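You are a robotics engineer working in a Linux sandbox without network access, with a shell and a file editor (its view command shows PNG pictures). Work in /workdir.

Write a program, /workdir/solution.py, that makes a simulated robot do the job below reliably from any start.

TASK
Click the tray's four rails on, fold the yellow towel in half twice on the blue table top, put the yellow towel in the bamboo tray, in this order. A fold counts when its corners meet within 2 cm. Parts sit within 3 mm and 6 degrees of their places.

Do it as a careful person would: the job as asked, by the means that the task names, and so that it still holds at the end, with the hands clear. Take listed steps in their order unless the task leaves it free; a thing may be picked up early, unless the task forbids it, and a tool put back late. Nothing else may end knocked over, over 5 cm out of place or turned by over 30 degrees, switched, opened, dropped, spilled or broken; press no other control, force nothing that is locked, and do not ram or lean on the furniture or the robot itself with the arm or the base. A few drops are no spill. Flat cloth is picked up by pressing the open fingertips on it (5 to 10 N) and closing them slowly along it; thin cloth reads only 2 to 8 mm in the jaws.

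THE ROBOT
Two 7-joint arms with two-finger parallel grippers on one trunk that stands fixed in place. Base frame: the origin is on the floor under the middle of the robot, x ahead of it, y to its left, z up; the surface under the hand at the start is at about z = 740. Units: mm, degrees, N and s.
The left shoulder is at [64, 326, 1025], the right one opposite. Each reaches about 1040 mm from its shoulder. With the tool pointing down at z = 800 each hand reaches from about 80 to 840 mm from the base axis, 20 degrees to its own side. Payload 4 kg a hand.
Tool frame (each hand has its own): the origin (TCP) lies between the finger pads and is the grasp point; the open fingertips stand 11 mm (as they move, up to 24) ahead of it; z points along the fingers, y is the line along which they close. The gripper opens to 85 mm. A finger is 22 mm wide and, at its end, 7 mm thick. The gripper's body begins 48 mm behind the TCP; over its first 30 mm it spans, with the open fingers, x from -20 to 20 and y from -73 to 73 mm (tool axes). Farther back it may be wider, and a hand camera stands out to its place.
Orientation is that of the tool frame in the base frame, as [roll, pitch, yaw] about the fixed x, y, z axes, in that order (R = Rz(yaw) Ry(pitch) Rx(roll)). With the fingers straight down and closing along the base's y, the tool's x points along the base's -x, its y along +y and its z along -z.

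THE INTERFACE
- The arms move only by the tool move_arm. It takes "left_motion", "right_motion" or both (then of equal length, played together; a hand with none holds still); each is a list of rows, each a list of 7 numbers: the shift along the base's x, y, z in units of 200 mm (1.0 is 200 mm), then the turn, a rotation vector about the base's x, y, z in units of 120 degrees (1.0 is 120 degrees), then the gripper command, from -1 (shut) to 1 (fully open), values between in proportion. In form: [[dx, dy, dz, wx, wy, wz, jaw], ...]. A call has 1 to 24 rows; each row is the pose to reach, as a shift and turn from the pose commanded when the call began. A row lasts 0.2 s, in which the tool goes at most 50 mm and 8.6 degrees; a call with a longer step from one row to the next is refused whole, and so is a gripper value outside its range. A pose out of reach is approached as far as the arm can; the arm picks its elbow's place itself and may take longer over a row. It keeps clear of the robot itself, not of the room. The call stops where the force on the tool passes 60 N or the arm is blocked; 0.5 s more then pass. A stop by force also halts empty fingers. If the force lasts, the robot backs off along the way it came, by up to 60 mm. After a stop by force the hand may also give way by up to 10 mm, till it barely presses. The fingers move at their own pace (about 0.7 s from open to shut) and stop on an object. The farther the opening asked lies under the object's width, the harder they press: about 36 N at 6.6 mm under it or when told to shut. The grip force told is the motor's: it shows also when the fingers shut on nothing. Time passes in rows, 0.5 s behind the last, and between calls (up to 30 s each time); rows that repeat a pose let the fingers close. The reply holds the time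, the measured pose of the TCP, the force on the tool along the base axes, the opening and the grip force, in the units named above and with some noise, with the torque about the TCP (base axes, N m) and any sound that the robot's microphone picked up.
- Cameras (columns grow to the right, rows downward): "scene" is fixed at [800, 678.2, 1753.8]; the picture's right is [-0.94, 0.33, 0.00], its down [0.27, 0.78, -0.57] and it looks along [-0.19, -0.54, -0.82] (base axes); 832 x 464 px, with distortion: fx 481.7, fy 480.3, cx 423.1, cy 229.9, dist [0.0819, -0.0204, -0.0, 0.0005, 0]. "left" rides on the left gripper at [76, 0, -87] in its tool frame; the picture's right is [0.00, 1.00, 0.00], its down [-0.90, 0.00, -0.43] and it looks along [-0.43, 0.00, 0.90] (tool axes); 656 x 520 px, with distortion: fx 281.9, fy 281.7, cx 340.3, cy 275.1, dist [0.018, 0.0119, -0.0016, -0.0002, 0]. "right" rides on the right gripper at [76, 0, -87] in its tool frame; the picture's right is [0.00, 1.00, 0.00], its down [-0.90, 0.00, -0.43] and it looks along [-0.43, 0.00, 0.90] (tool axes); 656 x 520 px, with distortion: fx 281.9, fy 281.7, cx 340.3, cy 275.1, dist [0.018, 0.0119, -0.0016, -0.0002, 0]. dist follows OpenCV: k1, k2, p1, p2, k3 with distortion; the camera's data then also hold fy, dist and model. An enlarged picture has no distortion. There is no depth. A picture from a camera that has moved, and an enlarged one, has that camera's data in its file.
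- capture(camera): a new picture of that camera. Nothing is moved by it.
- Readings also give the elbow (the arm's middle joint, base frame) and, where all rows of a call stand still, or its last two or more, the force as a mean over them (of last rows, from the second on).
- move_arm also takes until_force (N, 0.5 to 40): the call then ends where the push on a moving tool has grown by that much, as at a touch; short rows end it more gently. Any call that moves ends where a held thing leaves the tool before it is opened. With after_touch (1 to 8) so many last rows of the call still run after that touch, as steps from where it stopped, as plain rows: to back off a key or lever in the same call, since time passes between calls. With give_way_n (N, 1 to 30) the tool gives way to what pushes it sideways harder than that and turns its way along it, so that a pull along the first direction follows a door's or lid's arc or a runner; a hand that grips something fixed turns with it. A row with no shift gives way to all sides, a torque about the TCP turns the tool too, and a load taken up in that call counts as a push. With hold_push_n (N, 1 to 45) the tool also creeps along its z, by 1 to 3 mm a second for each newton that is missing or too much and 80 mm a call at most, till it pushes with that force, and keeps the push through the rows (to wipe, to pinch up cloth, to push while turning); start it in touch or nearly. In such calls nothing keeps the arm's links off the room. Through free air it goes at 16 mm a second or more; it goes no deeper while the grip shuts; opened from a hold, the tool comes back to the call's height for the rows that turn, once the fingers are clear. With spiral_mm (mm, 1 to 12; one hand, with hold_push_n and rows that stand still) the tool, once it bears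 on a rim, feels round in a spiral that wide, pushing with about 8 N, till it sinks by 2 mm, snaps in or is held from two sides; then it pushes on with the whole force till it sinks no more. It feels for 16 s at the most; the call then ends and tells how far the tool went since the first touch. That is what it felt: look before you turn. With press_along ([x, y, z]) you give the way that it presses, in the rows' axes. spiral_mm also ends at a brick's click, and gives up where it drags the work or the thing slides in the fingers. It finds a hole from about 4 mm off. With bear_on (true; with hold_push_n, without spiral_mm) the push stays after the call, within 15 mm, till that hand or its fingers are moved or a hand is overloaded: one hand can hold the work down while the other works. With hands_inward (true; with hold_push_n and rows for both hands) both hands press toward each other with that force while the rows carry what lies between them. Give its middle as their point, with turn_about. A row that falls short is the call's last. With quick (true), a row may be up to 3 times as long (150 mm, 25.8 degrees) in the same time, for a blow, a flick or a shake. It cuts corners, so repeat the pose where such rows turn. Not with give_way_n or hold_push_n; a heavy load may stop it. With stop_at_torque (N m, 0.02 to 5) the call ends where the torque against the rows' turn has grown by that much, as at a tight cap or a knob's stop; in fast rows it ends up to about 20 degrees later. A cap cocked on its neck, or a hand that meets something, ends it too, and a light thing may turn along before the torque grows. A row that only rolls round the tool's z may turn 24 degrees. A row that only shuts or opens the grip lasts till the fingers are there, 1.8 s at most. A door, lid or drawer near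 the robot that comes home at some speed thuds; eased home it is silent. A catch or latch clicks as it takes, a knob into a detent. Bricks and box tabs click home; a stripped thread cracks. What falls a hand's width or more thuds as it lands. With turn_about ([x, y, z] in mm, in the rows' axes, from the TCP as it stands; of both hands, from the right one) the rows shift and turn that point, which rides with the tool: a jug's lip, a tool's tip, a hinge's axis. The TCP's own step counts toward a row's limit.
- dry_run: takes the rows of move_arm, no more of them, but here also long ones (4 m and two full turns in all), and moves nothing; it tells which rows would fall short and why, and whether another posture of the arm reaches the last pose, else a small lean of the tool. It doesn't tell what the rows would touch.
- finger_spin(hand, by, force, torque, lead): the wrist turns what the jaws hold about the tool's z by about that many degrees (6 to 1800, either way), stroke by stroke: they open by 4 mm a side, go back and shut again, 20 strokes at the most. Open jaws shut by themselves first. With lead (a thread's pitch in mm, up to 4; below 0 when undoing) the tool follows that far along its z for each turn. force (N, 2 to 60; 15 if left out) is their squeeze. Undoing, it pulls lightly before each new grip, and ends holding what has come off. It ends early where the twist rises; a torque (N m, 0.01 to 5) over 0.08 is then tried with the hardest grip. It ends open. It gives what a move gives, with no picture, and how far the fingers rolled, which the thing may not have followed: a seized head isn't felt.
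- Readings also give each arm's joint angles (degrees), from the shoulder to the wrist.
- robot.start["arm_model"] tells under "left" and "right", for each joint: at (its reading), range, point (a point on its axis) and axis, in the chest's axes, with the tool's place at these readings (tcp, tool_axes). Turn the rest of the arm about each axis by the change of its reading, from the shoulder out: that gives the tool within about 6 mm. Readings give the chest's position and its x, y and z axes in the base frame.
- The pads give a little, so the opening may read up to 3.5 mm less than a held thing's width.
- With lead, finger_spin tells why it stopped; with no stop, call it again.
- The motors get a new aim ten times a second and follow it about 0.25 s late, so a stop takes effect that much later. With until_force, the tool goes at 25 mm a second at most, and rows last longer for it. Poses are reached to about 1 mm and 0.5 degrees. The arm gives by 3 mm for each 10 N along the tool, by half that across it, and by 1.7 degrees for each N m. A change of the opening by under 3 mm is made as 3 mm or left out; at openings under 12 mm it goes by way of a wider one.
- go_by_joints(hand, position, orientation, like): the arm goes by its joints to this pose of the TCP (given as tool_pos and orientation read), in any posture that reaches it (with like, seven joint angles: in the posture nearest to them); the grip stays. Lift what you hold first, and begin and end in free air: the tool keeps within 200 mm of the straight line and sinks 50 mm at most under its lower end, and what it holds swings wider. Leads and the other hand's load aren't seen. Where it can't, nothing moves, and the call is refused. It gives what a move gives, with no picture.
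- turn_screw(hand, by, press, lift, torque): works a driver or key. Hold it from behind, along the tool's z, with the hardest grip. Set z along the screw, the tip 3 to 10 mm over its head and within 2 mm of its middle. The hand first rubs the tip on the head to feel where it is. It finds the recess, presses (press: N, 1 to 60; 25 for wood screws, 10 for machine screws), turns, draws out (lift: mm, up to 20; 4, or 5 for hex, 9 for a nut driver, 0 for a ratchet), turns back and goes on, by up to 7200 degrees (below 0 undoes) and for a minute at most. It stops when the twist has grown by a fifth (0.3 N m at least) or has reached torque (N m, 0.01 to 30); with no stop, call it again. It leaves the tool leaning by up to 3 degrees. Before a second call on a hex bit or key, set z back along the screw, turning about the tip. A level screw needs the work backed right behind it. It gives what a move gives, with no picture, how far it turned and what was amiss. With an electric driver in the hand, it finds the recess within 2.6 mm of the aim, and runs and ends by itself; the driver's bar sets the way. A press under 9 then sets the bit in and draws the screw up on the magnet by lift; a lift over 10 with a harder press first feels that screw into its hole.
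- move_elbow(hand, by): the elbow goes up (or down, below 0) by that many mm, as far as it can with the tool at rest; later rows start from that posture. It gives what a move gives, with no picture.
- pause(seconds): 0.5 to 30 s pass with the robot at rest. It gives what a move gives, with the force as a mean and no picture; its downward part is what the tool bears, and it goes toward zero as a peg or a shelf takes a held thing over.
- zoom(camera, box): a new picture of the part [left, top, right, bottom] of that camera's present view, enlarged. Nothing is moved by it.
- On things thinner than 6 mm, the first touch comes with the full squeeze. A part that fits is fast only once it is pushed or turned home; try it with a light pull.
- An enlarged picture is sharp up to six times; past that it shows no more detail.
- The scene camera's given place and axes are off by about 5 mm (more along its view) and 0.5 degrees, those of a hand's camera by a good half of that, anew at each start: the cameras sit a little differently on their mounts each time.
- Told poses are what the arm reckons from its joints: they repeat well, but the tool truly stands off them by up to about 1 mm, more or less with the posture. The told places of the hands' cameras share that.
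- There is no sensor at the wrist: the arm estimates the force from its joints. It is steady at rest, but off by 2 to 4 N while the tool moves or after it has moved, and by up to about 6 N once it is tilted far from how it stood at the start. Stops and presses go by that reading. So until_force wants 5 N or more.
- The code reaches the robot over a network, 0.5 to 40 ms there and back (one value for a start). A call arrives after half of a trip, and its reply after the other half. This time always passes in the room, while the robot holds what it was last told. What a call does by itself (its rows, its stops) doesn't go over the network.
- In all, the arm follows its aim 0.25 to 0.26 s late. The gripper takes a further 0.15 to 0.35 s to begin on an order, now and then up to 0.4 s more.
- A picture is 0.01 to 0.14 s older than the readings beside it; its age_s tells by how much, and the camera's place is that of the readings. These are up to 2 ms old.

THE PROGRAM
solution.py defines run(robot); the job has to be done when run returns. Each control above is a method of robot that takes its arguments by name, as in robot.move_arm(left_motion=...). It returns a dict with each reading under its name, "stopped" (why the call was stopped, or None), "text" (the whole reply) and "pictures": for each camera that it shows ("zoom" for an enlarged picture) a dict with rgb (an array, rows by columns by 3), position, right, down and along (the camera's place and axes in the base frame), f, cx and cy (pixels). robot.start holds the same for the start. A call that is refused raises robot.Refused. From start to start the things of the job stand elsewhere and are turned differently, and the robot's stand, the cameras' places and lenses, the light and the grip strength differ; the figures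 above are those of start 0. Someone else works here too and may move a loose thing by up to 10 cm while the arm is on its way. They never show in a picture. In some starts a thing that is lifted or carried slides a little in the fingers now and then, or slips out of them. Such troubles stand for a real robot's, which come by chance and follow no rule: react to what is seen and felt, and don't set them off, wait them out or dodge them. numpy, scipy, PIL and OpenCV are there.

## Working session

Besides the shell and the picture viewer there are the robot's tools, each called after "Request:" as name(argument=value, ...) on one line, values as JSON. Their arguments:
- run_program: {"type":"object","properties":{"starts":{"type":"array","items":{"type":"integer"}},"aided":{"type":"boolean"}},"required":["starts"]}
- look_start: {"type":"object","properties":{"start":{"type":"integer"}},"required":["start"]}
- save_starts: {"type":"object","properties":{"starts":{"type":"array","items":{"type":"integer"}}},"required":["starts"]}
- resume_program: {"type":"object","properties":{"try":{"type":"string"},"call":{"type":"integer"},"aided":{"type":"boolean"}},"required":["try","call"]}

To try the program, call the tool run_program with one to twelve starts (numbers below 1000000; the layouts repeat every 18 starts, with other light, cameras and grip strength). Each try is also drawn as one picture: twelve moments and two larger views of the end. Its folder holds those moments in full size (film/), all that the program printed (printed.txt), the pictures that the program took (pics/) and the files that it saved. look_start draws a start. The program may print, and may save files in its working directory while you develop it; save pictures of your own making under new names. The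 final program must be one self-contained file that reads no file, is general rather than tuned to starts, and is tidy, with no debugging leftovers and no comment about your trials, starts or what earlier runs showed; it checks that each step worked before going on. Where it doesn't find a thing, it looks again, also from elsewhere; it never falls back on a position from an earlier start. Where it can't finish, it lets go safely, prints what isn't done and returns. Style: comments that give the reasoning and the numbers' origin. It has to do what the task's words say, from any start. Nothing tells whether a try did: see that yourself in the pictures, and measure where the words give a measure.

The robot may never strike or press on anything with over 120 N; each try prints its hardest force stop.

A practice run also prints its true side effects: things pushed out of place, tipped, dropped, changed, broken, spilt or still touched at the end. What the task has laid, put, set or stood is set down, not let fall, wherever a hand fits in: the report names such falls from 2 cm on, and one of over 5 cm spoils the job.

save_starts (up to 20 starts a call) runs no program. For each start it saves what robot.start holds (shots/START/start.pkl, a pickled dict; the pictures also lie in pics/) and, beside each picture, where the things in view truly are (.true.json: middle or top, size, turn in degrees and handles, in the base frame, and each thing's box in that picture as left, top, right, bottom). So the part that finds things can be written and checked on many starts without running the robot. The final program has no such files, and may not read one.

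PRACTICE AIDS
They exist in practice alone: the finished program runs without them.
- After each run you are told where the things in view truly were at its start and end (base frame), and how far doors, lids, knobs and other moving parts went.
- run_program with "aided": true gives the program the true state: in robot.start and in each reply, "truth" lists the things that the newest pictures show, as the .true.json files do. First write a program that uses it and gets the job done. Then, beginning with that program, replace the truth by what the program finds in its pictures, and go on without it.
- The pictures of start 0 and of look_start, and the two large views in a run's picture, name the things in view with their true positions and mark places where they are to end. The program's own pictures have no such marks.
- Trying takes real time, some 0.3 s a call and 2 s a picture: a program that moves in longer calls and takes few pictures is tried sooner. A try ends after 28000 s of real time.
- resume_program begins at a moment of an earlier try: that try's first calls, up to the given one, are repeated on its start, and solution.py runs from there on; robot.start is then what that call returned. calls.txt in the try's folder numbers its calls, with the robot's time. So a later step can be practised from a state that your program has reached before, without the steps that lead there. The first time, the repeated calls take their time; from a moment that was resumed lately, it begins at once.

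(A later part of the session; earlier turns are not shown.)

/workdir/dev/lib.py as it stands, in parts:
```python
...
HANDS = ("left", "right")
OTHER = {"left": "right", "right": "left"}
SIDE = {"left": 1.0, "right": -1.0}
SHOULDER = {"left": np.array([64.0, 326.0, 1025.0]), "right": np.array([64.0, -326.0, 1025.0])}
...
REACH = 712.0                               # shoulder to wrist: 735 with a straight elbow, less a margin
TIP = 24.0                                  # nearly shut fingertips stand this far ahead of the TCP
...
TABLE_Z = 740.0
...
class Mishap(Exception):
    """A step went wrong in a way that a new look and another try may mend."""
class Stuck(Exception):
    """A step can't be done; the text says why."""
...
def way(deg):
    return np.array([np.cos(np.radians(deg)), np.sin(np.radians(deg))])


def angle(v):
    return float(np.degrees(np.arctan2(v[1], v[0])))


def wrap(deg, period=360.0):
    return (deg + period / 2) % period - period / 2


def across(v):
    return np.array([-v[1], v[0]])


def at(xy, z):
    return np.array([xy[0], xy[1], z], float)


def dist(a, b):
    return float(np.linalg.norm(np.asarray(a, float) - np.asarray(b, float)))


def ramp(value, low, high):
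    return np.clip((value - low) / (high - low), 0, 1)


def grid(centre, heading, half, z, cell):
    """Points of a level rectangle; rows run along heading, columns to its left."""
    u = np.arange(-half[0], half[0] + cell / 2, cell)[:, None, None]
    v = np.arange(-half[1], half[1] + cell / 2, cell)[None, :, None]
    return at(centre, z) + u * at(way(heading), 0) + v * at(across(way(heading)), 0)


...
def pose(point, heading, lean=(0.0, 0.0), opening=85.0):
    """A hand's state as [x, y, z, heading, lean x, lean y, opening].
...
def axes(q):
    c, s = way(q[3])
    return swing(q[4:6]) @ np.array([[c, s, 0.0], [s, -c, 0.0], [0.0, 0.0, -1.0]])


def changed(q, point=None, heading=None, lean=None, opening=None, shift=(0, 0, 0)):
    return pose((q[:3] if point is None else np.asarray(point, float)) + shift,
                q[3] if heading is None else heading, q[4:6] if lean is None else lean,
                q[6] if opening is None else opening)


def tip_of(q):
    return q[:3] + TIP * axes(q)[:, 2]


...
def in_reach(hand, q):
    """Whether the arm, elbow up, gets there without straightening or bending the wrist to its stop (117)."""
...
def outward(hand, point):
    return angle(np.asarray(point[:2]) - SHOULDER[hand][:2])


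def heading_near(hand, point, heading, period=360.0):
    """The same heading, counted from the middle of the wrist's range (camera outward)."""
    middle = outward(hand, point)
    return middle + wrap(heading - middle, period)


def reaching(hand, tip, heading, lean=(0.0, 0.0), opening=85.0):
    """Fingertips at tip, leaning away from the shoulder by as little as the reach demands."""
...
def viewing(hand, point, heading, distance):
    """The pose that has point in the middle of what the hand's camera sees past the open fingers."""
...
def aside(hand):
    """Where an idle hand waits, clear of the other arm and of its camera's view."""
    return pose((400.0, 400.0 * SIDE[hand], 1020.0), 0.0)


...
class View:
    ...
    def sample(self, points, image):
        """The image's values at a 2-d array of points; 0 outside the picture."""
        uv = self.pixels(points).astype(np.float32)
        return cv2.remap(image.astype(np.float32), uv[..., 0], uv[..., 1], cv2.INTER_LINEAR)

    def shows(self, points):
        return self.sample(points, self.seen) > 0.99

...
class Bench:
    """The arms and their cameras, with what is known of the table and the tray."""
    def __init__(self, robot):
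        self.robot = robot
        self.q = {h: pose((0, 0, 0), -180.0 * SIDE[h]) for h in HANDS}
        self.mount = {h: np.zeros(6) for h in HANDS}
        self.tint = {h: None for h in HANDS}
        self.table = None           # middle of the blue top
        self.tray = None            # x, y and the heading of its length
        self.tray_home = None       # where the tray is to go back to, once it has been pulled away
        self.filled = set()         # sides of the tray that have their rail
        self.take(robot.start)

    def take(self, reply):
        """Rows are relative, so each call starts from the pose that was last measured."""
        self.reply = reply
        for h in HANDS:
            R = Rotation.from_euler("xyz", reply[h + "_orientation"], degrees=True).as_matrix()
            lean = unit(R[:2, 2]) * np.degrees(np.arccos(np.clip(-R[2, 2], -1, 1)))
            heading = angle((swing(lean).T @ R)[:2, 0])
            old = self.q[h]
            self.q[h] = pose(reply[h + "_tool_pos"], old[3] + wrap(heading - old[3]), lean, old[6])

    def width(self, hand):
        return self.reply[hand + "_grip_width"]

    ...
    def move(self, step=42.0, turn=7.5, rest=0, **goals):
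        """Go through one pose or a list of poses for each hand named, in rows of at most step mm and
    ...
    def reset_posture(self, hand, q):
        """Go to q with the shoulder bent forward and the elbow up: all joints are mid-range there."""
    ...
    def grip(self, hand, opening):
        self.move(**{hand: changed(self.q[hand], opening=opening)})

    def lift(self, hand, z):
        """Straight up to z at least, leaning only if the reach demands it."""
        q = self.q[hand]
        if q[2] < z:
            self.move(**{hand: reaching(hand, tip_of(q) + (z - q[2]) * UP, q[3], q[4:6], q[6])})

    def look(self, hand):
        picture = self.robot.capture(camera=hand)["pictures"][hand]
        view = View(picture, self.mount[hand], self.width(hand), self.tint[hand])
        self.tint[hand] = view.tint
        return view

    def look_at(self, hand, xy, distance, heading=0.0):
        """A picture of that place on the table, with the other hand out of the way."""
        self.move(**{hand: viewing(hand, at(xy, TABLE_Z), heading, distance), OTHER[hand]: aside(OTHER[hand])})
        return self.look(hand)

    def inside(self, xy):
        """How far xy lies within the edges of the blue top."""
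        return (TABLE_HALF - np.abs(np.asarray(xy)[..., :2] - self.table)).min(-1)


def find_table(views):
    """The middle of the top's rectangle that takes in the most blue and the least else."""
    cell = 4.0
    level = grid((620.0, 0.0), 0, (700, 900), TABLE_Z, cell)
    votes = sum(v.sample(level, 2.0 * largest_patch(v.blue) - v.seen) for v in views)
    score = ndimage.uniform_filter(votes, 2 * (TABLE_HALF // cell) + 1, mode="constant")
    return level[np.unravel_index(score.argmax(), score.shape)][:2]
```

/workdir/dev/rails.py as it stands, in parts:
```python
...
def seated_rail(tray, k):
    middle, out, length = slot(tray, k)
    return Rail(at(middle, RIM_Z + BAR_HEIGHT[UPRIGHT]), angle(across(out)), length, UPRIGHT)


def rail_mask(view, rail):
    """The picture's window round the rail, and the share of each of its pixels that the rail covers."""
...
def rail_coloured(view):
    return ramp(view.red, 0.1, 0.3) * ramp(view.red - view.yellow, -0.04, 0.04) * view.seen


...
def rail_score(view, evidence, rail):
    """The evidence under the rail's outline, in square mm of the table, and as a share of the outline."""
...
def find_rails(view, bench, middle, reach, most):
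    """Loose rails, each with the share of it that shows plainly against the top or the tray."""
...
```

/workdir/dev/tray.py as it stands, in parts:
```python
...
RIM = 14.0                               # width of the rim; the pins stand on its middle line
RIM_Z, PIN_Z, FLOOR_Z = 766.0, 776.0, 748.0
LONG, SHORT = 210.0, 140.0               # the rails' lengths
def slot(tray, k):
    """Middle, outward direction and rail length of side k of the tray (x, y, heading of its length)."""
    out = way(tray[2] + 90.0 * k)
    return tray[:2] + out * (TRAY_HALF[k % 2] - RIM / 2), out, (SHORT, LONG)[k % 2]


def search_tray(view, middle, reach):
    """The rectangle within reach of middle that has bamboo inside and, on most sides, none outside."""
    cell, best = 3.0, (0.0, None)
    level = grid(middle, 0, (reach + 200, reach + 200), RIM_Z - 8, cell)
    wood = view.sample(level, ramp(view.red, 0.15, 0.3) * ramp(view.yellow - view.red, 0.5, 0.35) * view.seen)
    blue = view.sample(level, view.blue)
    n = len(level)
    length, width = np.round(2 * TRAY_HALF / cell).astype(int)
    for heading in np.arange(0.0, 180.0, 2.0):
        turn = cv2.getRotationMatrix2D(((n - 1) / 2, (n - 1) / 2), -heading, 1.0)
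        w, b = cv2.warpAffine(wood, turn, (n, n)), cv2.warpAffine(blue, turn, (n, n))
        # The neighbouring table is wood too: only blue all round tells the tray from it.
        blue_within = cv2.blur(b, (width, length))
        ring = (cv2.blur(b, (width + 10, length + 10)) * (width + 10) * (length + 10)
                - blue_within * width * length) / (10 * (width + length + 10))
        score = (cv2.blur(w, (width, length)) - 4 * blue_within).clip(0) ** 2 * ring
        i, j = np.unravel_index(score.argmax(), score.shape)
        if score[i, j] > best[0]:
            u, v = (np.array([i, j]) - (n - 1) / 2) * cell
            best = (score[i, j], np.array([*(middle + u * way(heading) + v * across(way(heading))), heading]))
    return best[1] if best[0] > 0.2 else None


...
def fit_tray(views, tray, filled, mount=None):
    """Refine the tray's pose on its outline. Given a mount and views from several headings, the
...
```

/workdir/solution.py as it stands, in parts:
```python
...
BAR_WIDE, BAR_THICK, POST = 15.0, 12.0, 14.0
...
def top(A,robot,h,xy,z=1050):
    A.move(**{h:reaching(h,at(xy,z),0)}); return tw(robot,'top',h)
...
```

```bash
cd /workdir && python3 - <<'E'
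s=open('dev/tray.py').read()
s=s.replace('''    wood = view.sample(level, ramp(view.red, 0.15, 0.3) * ramp(view.yellow - view.red, 0.5, 0.35) * view.seen)
''','''    # The towel counts half: it may lie in the tray, but folded once it is also just the tray's size.
    wood = view.sample(level, ramp(view.red, 0.15, 0.3) * (1 - ramp(view.yellow - view.red, 0.3, 0.45) / 2) * view.seen)
''')
open('dev/tray.py','w').write(s)
s=open('dev/lib.py').read()
s=s.replace('''        self.filled = set()         # sides of the tray that have their rail
''','''        self.filled = set()         # sides of the tray that have their rail
        self.clicks = 0
''')
s=s.replace('''        self.reply = reply
        for h in HANDS:
            R =''','''        self.reply = reply
        self.clicks += "snap" in str(reply.get("heard"))
        for h in HANDS:
            R =''')
open('dev/lib.py','w').write(s)
E
cat > dev/railwork.py <<'E'


# ---------------------------------------------------------------- handling the tray

BAR_AHEAD = 12.0        # an upright rail's bar is held this far ahead of the TCP: the pads cover it
SEATED_Z = RIM_Z + BAR_HEIGHT[UPRIGHT] + BAR_AHEAD      # the TCP's height on a rail that is home
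CARRY_Z = 865.0         # clear of the crumpled towel, which stands 70 high


def update_tray(bench, view):
    """Find the tray afresh in this picture, in case someone has moved it. Its sides keep their numbers."""
    rough = search_tray(view, bench.tray[:2], 160)
    if rough is not None:
        rough[2] = bench.tray[2] + wrap(rough[2] - bench.tray[2], 180)
    for guess in (bench.tray, rough):
        if guess is not None and (rough is None or dist(guess[:2], rough[:2]) < 20):
            tray, _ = fit_tray([view], guess, bench.filled)
            if tray is not None:
                bench.tray = tray
                return True
    return False


def locate_tray(bench):
    """Look for the tray where it was, then over the whole top. Returns the picture that showed it."""
    if bench.tray is not None:
        view = bench.look_at("right", bench.tray[:2], 430)
        if update_tray(bench, view):
            return view
    for shift in ((-50, -280), (60, -330), (-60, -60), (-120, -400)):
        rough = search_tray(bench.look_at("right", bench.table + shift, 540), bench.table + shift, 330)
        if rough is not None:
            if bench.tray is not None:
                rough[2] = bench.tray[2] + wrap(rough[2] - bench.tray[2], 180)
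            bench.tray = rough
            view = bench.look_at("right", rough[:2], 430)
            if update_tray(bench, view):
                return view
    raise Stuck("the tray was not found")


def calibrate_on_tray(bench):
    """The pins take a rail only within 1.5 mm, and the camera's told place is off by 3. Seen from
    three headings the tray must stay put, which gives the camera's true place."""
    for _ in range(3):
        locate_tray(bench)
        bearing = outward("right", bench.tray)
        views = [bench.look_at("right", bench.tray[:2], 300, bearing + turn) for turn in (120, 0, -120)]
        tray, mount = fit_tray(views, bench.tray, bench.filled, np.zeros(6))
        if tray is not None:
            bench.tray, bench.mount["right"] = tray, mount
            return
    raise Stuck("the tray could not be measured")


def drag_tray(bench, goal):
    """Slide the tray to that pose by the middle of one side, and see where it came to stand."""
    for _ in range(3):
        start = bench.tray.copy()
        if dist(start[:2], goal[:2]) < 12 and abs(goal[2] - start[2]) < 5:
            return
        stages = [start + (goal - start) * t for t in np.linspace(0, 1, 7)]
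        # The side that stays nearest the shoulder is the surest to be in reach all the way.
        k = min(range(4), key=lambda k: max(dist(slot(t, k)[0], (420, -326)) for t in stages))
        z = SEATED_Z - 2 if k in bench.filled else FLOOR_Z + TIP + 4
        middle, out, _ = slot(stages[3], k)
        heading = heading_near("right", middle, angle(across(out)), 180) - stages[3][2]
        path = [pose(at(slot(t, k)[0], z), heading + t[2], opening=0) for t in stages]
        bench.move(right=changed(path[0], at(path[0], CARRY_Z), opening=40))
        if not take_hold(bench, "right", changed(path[0], opening=40), RIM):
            locate_tray(bench)
            continue
        try:
            bench.move(right=path[1:], step=12, turn=4)
        finally:
            bench.grip("right", 40)
            bench.lift("right", CARRY_Z)
        locate_tray(bench)
    if dist(bench.tray[:2], goal[:2]) > 25 or abs(goal[2] - bench.tray[2]) > 12:
        raise Mishap("the tray did not follow the hand")


def take_hold(bench, hand, q, width):
    """Come down on something that wide, feeling for the last stretch, and shut the jaws on it."""
    bench.move(**{hand: changed(q, shift=-30 * axes(q)[:, 2])})
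    # The fingertips may meet the tray's floor or the table a little early, but nothing higher.
    if not bench.move(**{hand: q}, step=5, until_force=12) or bench.q[hand][2] < q[2] + 11:
        bench.grip(hand, 0)
        if abs(bench.width(hand) - width) < 2.5:
            return True
        bench.grip(hand, q[6])
    bench.lift(hand, CARRY_Z)
    return False


# ---------------------------------------------------------------- clicking the rails on

def can_reach(hand, xy):
    return in_reach(hand, pose(at(xy, CARRY_Z), 0))


def next_step(rail, share):
    """Which hand takes this rail, and whether it can go straight on to the tray from there.

    Only the right hand reaches the tray, and it needs the rail upright. The left hand can pass it
    one that lies any other way; all others are first moved to a better place."""
    hand = "right" if rail.roll == UPRIGHT else "left"
    if can_reach(hand, rail.middle):
        return hand, share > 0.7
    return OTHER[hand], False


def spot_rail(bench):
    """A loose rail, measured from close by with the hand that is to take it."""
    for hand, shift in (("left", (-70, 250)), ("right", (-70, -130)), ("left", (90, 200)),
                        ("right", (-70, -380)), ("left", (-170, 120)), ("right", (90, -200))):
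        view = bench.look_at(hand, bench.table + shift, 520)
        found = find_rails(view, bench, bench.table + shift, 450, 4 - len(bench.filled))
        # Lying rails on the open top go first: they leave room for moving the others.
        for rail, _ in sorted(found, key=lambda f: (f[1] < 0.45, f[0].roll != LYING, f[0].middle[1])):
            hand = "left" if can_reach("left", rail.middle) else "right"
            for _ in range(2):
                # From 20 degrees to the side, the posts stick out differently in each way it can lie.
                heading = heading_near(hand, rail.middle, rail.heading, 180)
                side = across(way(heading))
                side *= np.sign(side @ (SHOULDER[hand] + [350, 0, 0] - rail.middle)[:2])
                view = bench.look_at(hand, rail.middle[:2] + 110 * side, 320, heading)
                close = find_rails(view, bench, rail.middle[:2], 50, 1)
                if not close:
                    break
                rail, share = close[0]
                if bench.inside(rail_ends(rail)).min() < 12:
                    share = 0.0
                if next_step(rail, share)[0] == hand:
                    return rail, share
                hand = OTHER[hand]
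    raise Stuck("a rail was not found")


def rail_ends(rail):
    return rail.middle[:2] + np.outer([1, -1], way(rail.heading)) * rail.length / 2


def pick_rail(bench, hand, rail, along, lean=(0.0, 0.0)):
    """Take the rail that far from its middle along its heading and lift it. Returns the grasp."""
    point = rail.middle + along * at(way(rail.heading), 0)
    q = pose(point, heading_near(hand, point, rail.heading, 180), lean, 32)
    # A rail that lies flat is taken with the fingertips 2 mm over the table.
    q[:3] -= axes(q)[:, 2] * (BAR_AHEAD if rail.roll == UPRIGHT else TIP + 2 - BAR_HEIGHT[rail.roll])
    q[2] += 16 * np.sin(np.radians(np.linalg.norm(lean)))
    bench.move(**{hand: changed(q, shift=-90 * axes(q)[:, 2])})
    if not take_hold(bench, hand, q, BAR_THICK + 0.5 if rail.roll == LYING else BAR_WIDE):
        raise Mishap("the jaws missed the rail")
    q = bench.q[hand].copy()
    bench.lift(hand, CARRY_Z)
    return q


def free_place(bench, length):
    """Middle and heading for a rail on the open top, where both hands reach it."""
    cell, middle = 5.0, np.array([max(bench.table[0] - 130, 420.0), 60.0])
    level = grid(middle, 0, (300, 450), TABLE_Z, cell)
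    view = bench.look_at("left", middle, 520)
    free = (view.sample(level, view.blue) > 0.5) & (bench.inside(level) > 0)
    room = ndimage.distance_transform_edt(free) * cell
    spots = [p for p in level[::3, ::3, :2].reshape(-1, 2)
             if p[0] > 300 and all(dist(p, SHOULDER[h][:2]) < 660 for h in HANDS)]
    best = (0.0, None, None)
    for heading in range(0, 180, 15):
        line = np.array(spots)[:, None] + np.linspace(-length / 2, length / 2, 15)[:, None] * way(heading)
        clear = ndimage.map_coordinates(room, np.moveaxis(line - level[0, 0, :2], 2, 0) / cell, order=1).min(1)
        if clear.max() > best[0]:
            best = (clear.max(), spots[clear.argmax()], heading)
    if best[0] < 22:
        raise Mishap("there is no room to put a rail down")
    return best[1:]


def set_down(bench, hand, xy, heading, z):
    """Put what the hand holds on the table, which it meets with the TCP at about z."""
    bench.move(**{hand: pose(at(xy, CARRY_Z), heading, opening=0)})
    bench.move(**{hand: pose(at(xy, z + 18), heading, opening=0)})
    bench.move(**{hand: pose(at(xy, z - 10), heading, opening=0)}, step=4, until_force=6)
    bench.grip(hand, 34)
    bench.lift(hand, CARRY_Z)


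def move_rail(bench, hand, rail):
    """Move a rail from the top's edge, or from where only the wrong hand reaches it, into the open."""
    middle, heading = free_place(bench, LONG)
    ends = rail_ends(rail)
    inner = 1.0 if bench.inside(ends[0]) > bench.inside(ends[1]) else -1.0
    along = inner * (rail.length / 2 - 60) if bench.inside(ends).min() < 12 else 0.0
    point, side = rail.middle[:2] + along * way(rail.heading), across(way(rail.heading))
    # Things stand 6 cm beyond the edge, and the knuckles are as wide: the hand leans away from them.
    side *= np.sign(bench.inside(point - side) - bench.inside(point + side))
    q = pick_rail(bench, hand, rail, along, -15 * side * (bench.inside(point) < 30) * -1)
    heading = heading_near(hand, middle, heading, 180)
    set_down(bench, hand, middle + along * way(rail.heading + heading - q[3]), heading, q[2])


def hand_over(bench, rail):
    """The left hand takes the rail and turns its posts away from the right hand, which takes it upright."""
    grasp = pick_rail(bench, "left", rail, -30.0)      # between the middle and a short rail's post
    tilt = rail.roll / 2
    place = np.array([max(bench.table[0] - 120, 480.0), bench.table[1] + 30, CARRY_Z + 1.5 * (tilt - 45)])
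    turned = abs(wrap(grasp[3] - rail.heading)) > 90
    giver = pose(place, -180.0 * turned, (0, -tilt), 0)
    giver[:3] += [-30, 0, 0] - axes(giver)[:, 2] * (grasp[2] - rail.middle[2])
    taker = pose(place, 0, (0, tilt), 40)
    taker[:3] += [12, 0, 0] - axes(taker)[:, 2] * BAR_AHEAD
    bench.move(left=giver, right=changed(taker, shift=-90 * axes(taker)[:, 2]))
    bench.move(right=taker, step=25)
    bench.grip("right", 0)
    if abs(bench.width("right") - BAR_WIDE) > 2.5:
        bench.grip("right", 40)
        bench.move(right=changed(taker, shift=-90 * axes(taker)[:, 2]))
        raise Mishap("the right hand missed the rail")
    bench.grip("left", 40)
    bench.move(left=changed(bench.q["left"], shift=-90 * axes(giver)[:, 2]))


def rail_in_hand(view, q, length):
    """How far toward the camera the held rail's middle lies from the TCP, from where its end shows."""
    evidence = (2 * rail_coloured(view) - 1) * view.seen
    shifts = np.arange(-40.0, 25.0, 0.25)
    rails = [Rail(q[:3] + at(s * way(q[3]), -BAR_AHEAD), q[3], length, UPRIGHT) for s in shifts]
    merits = [(evidence[window] * cover).sum() for window, cover in (rail_mask(view, r) for r in rails)]
    k = int(np.argmax(ndimage.gaussian_filter1d(merits, 2.0)))
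    if not 4 < k < len(shifts) - 4 or rail_score(view, evidence, rails[k])[1] < 0.3:
        raise Mishap("the rail does not sit right in the hand")
    return shifts[k]


def seat_rail(bench, length):
    """Press the rail that the right hand holds onto the pins of a free side, until it clicks."""
    sides = [k for k in range(4) if k not in bench.filled and slot(bench.tray, k)[2] == length]
    if not sides:
        raise Mishap("the rail's length was misjudged")
    k = max(sides, key=lambda k: dist(slot(bench.tray, k)[0], SHOULDER["right"][:2]))
    for attempt in range(4):
        # From here the rail's end shows against the tray's light floor, and the tray's outline round it.
        middle, out, _ = slot(bench.tray, k)
        heading = heading_near("right", middle, angle(across(out)), 180)
        over = pose(at(bench.tray[:2] - (30 if length == SHORT else 90) * way(heading), 970), heading, opening=0)
        bench.move(right=reaching("right", tip_of(over), heading, opening=0), left=aside("left"))
        view, before = bench.look("right"), bench.tray
        if not update_tray(bench, view):
            raise Mishap("the tray is not where it was")
        if dist(before[:2], bench.tray[:2]) > 25:
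            continue
        shift = rail_in_hand(view, bench.q["right"], length)
        middle, out, _ = slot(bench.tray, k)
        heading += wrap(angle(across(out)) - heading, 180)
        # The posts meet the pins' tips 10 mm above home.
        above = pose(at(middle - shift * way(heading), SEATED_Z + 14), heading, opening=0)
        bench.move(right=changed(above, shift=(0, 0, 25)))
        bench.move(right=above)
        clicks = bench.clicks
        if bench.move(right=changed(above, shift=(0, 0, -18)), step=2, until_force=8):
            feel = {"spiral_mm": 3} if attempt else {}
            bench.move(right=bench.q["right"], rest=8, hold_push_n=30 + 3 * attempt, **feel)
        if bench.clicks > clicks:
            bench.filled.add(k)
            bench.grip("right", 40)
            bench.lift("right", CARRY_Z)
            return
        bench.lift("right", CARRY_Z)
    raise Mishap("the rail did not click home")


def put_back(bench):
    """After a mishap: whatever rail a hand still holds goes back on the table."""
    for hand in ("right", "left"):
        if bench.q[hand][6] < 5 and bench.width(hand) > 8:
            bench.lift(hand, CARRY_Z)
            spot = np.array([bench.table[0] - 230, bench.table[1] + (170 if hand == "left" else 60)])
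            set_down(bench, hand, spot, heading_near(hand, spot, 90, 180), TABLE_Z + TIP + 5)
        bench.move(**{hand: changed(bench.q[hand], opening=40)})
        bench.lift(hand, CARRY_Z + 40)


def check_rails(bench):
    """Strike off each side whose rail does not show in its place."""
    view = locate_tray(bench)
    evidence = (2 * rail_coloured(view) - 1) * view.seen
    bench.filled = {k for k in bench.filled if rail_score(view, evidence, seated_rail(bench.tray, k))[1] > 0.45}


def bring_tray_in_reach(bench):
    sides = [slot(bench.tray, k)[0] for k in range(4) if k not in bench.filled]
    beyond = max(dist(m, SHOULDER["right"][:2]) for m in sides) - 690
    if beyond > 0:
        if bench.tray_home is None:
            bench.tray_home = bench.tray.copy()
        drag_tray(bench, bench.tray - [*(beyond + 25) * way(outward("right", bench.tray)), 0])


def click_rails_on(bench):
    calibrate_on_tray(bench)
    for _ in range(18):
        try:
            bring_tray_in_reach(bench)
            rail, share = spot_rail(bench)
            hand, direct = next_step(rail, share)
            if not direct:
                move_rail(bench, hand, rail)
                continue
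            if hand == "left":
                hand_over(bench, rail)
            else:
                pick_rail(bench, hand, rail, 0.0)
            seat_rail(bench, rail.length)
            if len(bench.filled) < 4:
                continue
        except Mishap as mishap:
            print("Trying again, because", mishap)
            put_back(bench)
        check_rails(bench)
        if len(bench.filled) == 4:
            return
    raise Stuck("not all rails went on")


def survey(bench):
    for hand in HANDS:
        bench.reset_posture(hand, viewing(hand, (560.0, 280.0 * SIDE[hand], TABLE_Z), 0, 560))
    bench.move(**{h: changed(bench.q[h], opening=85) for h in HANDS})
    bench.table = find_table([bench.look(hand) for hand in HANDS])
E
cat > dev/dbg.py <<'E'


# ---- development only
import time as _time, pickle as _pickle, json as _json, functools as _ft, traceback as _tb
_LOG = open('log.txt', 'w'); _B=[None]; _N=[0]; _TRUTH=[[]]
def log(*a):
    with np.printoptions(precision=1, suppress=True, linewidth=250, floatmode='maxprec'):
        t=_B[0].reply['time_s'] if _B[0] is not None and hasattr(_B[0],'reply') else 0
        print(f'[{_N[0]} {t:.0f}s]',*[_fmt(x) for x in a], file=_LOG, flush=True)
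def _fmt(x):
    if isinstance(x,(float,np.floating)): return f'{x:.2f}' if abs(x)<10 else f'{x:.1f}'
    if isinstance(x,(tuple,list)): return '('+' '.join(str(_fmt(y)) for y in x)+')'
    if isinstance(x,np.ndarray) and x.size>24: return f'<{x.shape}>'
    if isinstance(x,(View,Bench)): return ''
    return x
print_=print
def print(*a,**k):
    if 'file' not in k: log('PRINT',*a)
    print_(*a,**k)
def truth(name,r=None):
    return [t for t in (_TRUTH[0] if r is None else r.get('truth', [])) if name in t['name'] and 'centre' in t]
class _Robot:
    def __init__(s,r): s.r=r; s.start=r.start; s.Refused=r.Refused
    def __getattr__(s,n):
        f=getattr(s.r,n)
        def g(**k):
            _N[0]+=1; r=f(**k)
            if n in('capture','zoom'): _TRUTH[0]=r.get('truth',[])
            elif n!='dry_run':
                st=r.get('stopped')
                if (st and 'as much as was asked' not in st) or r.get('heard'): log('  STOP' if st else '  heard',(st or '')[:200],r.get('heard'))
                if 'out of reach' in r['text']: log('  REACH',[l for l in r['text'].split('\n') if 'out of reach' in l or 'joint angles' in l],_B[0].q)
            return r
        return g
_init=Bench.__init__
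def _i(self,robot): _B[0]=self; _init(self,_Robot(robot))
Bench.__init__=_i
def trace(*names,after=None):
    for n in names:
        def mk(n,f):
            def g(*a,**k):
                if after is None: log('>',n,*a[1:])
                r=f(*a,**k)
                if after is not None: log('<',n,r,*after(r,*a))
                return r
            return g
        globals()[n]=mk(n,globals()[n])
def brief(A,h,tag=''):
    log('  ',tag,h,A.q[h],'w',A.width(h),'F',np.array(A.reply[h+'_ft_force']))
def joints(A): log('    joints',np.round(A.reply['left_joint angles']),np.round(A.reply['right_joint angles']))
def _near(name,p):
    T=truth(name)
    if not T: return None
    t=min(T,key=lambda t:dist(t['centre'][:2],p[:2])); return (np.array(t['centre']),t['yaw'],t['tilt'])
trace('move_rail','hand_over','seat_rail','drag_tray','put_back','pick_rail')
trace('spot_rail',after=lambda r,b:['true',_near('rail',r[0].middle)])
trace('update_tray',after=lambda r,b,v:[b.tray,'true',_near('bamboo',b.tray)])
trace('calibrate_on_tray',after=lambda r,b:[b.tray,b.mount['right'],'table',b.table])
trace('rail_in_hand',after=lambda r,v,q,l:['true',(lambda t:t and ((t[0][:2]-q[:2])@way(q[3]),(t[0][:2]-q[:2])@across(way(q[3])),q[2]-t[0][2],t[2]))(_near('rail',q))])
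trace('take_hold',after=lambda r,b,h,q,w:[h,b.q[h],b.width(h)])
trace('free_place',after=lambda r,*a:[])
trace('check_rails',after=lambda r,b:[b.filled])
E
cat > dev/m1.py <<'E'
def run(robot):
    bench = Bench(robot)
    try:
        survey(bench)
        click_rails_on(bench)
        log('RAILS DONE', [(t['centre'],t['tilt']) for t in truth('rail')])
        _pickle.dump({k:v for k,v in vars(bench).items() if k not in('robot','reply')},open('state.pkl','wb'))
        bench.look_at('left',bench.table+[-40,40],450)
    except Exception as e:
        log('FAILED',_tb.format_exc())
E
sed -i 's/-15 \* side \* (bench.inside(point) < 30) \* -1/15 * side * (bench.inside(point) < 30)/' dev/railwork.py
cat > dev/b.sh <<'E'
#!/bin/sh
cd /workdir/dev; F=""; for f in lib tray rails railwork towel towelwork; do [ -f $f.py ] && F="$F $f.py"; done
cat $F dbg.py "$@" > ../solution.py; python3 -m py_compile ../solution.py && rm -rf ../__pycache__; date
E
chmod +x dev/b.sh; dev/b.sh m1.py
```

```text
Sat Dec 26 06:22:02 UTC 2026
```

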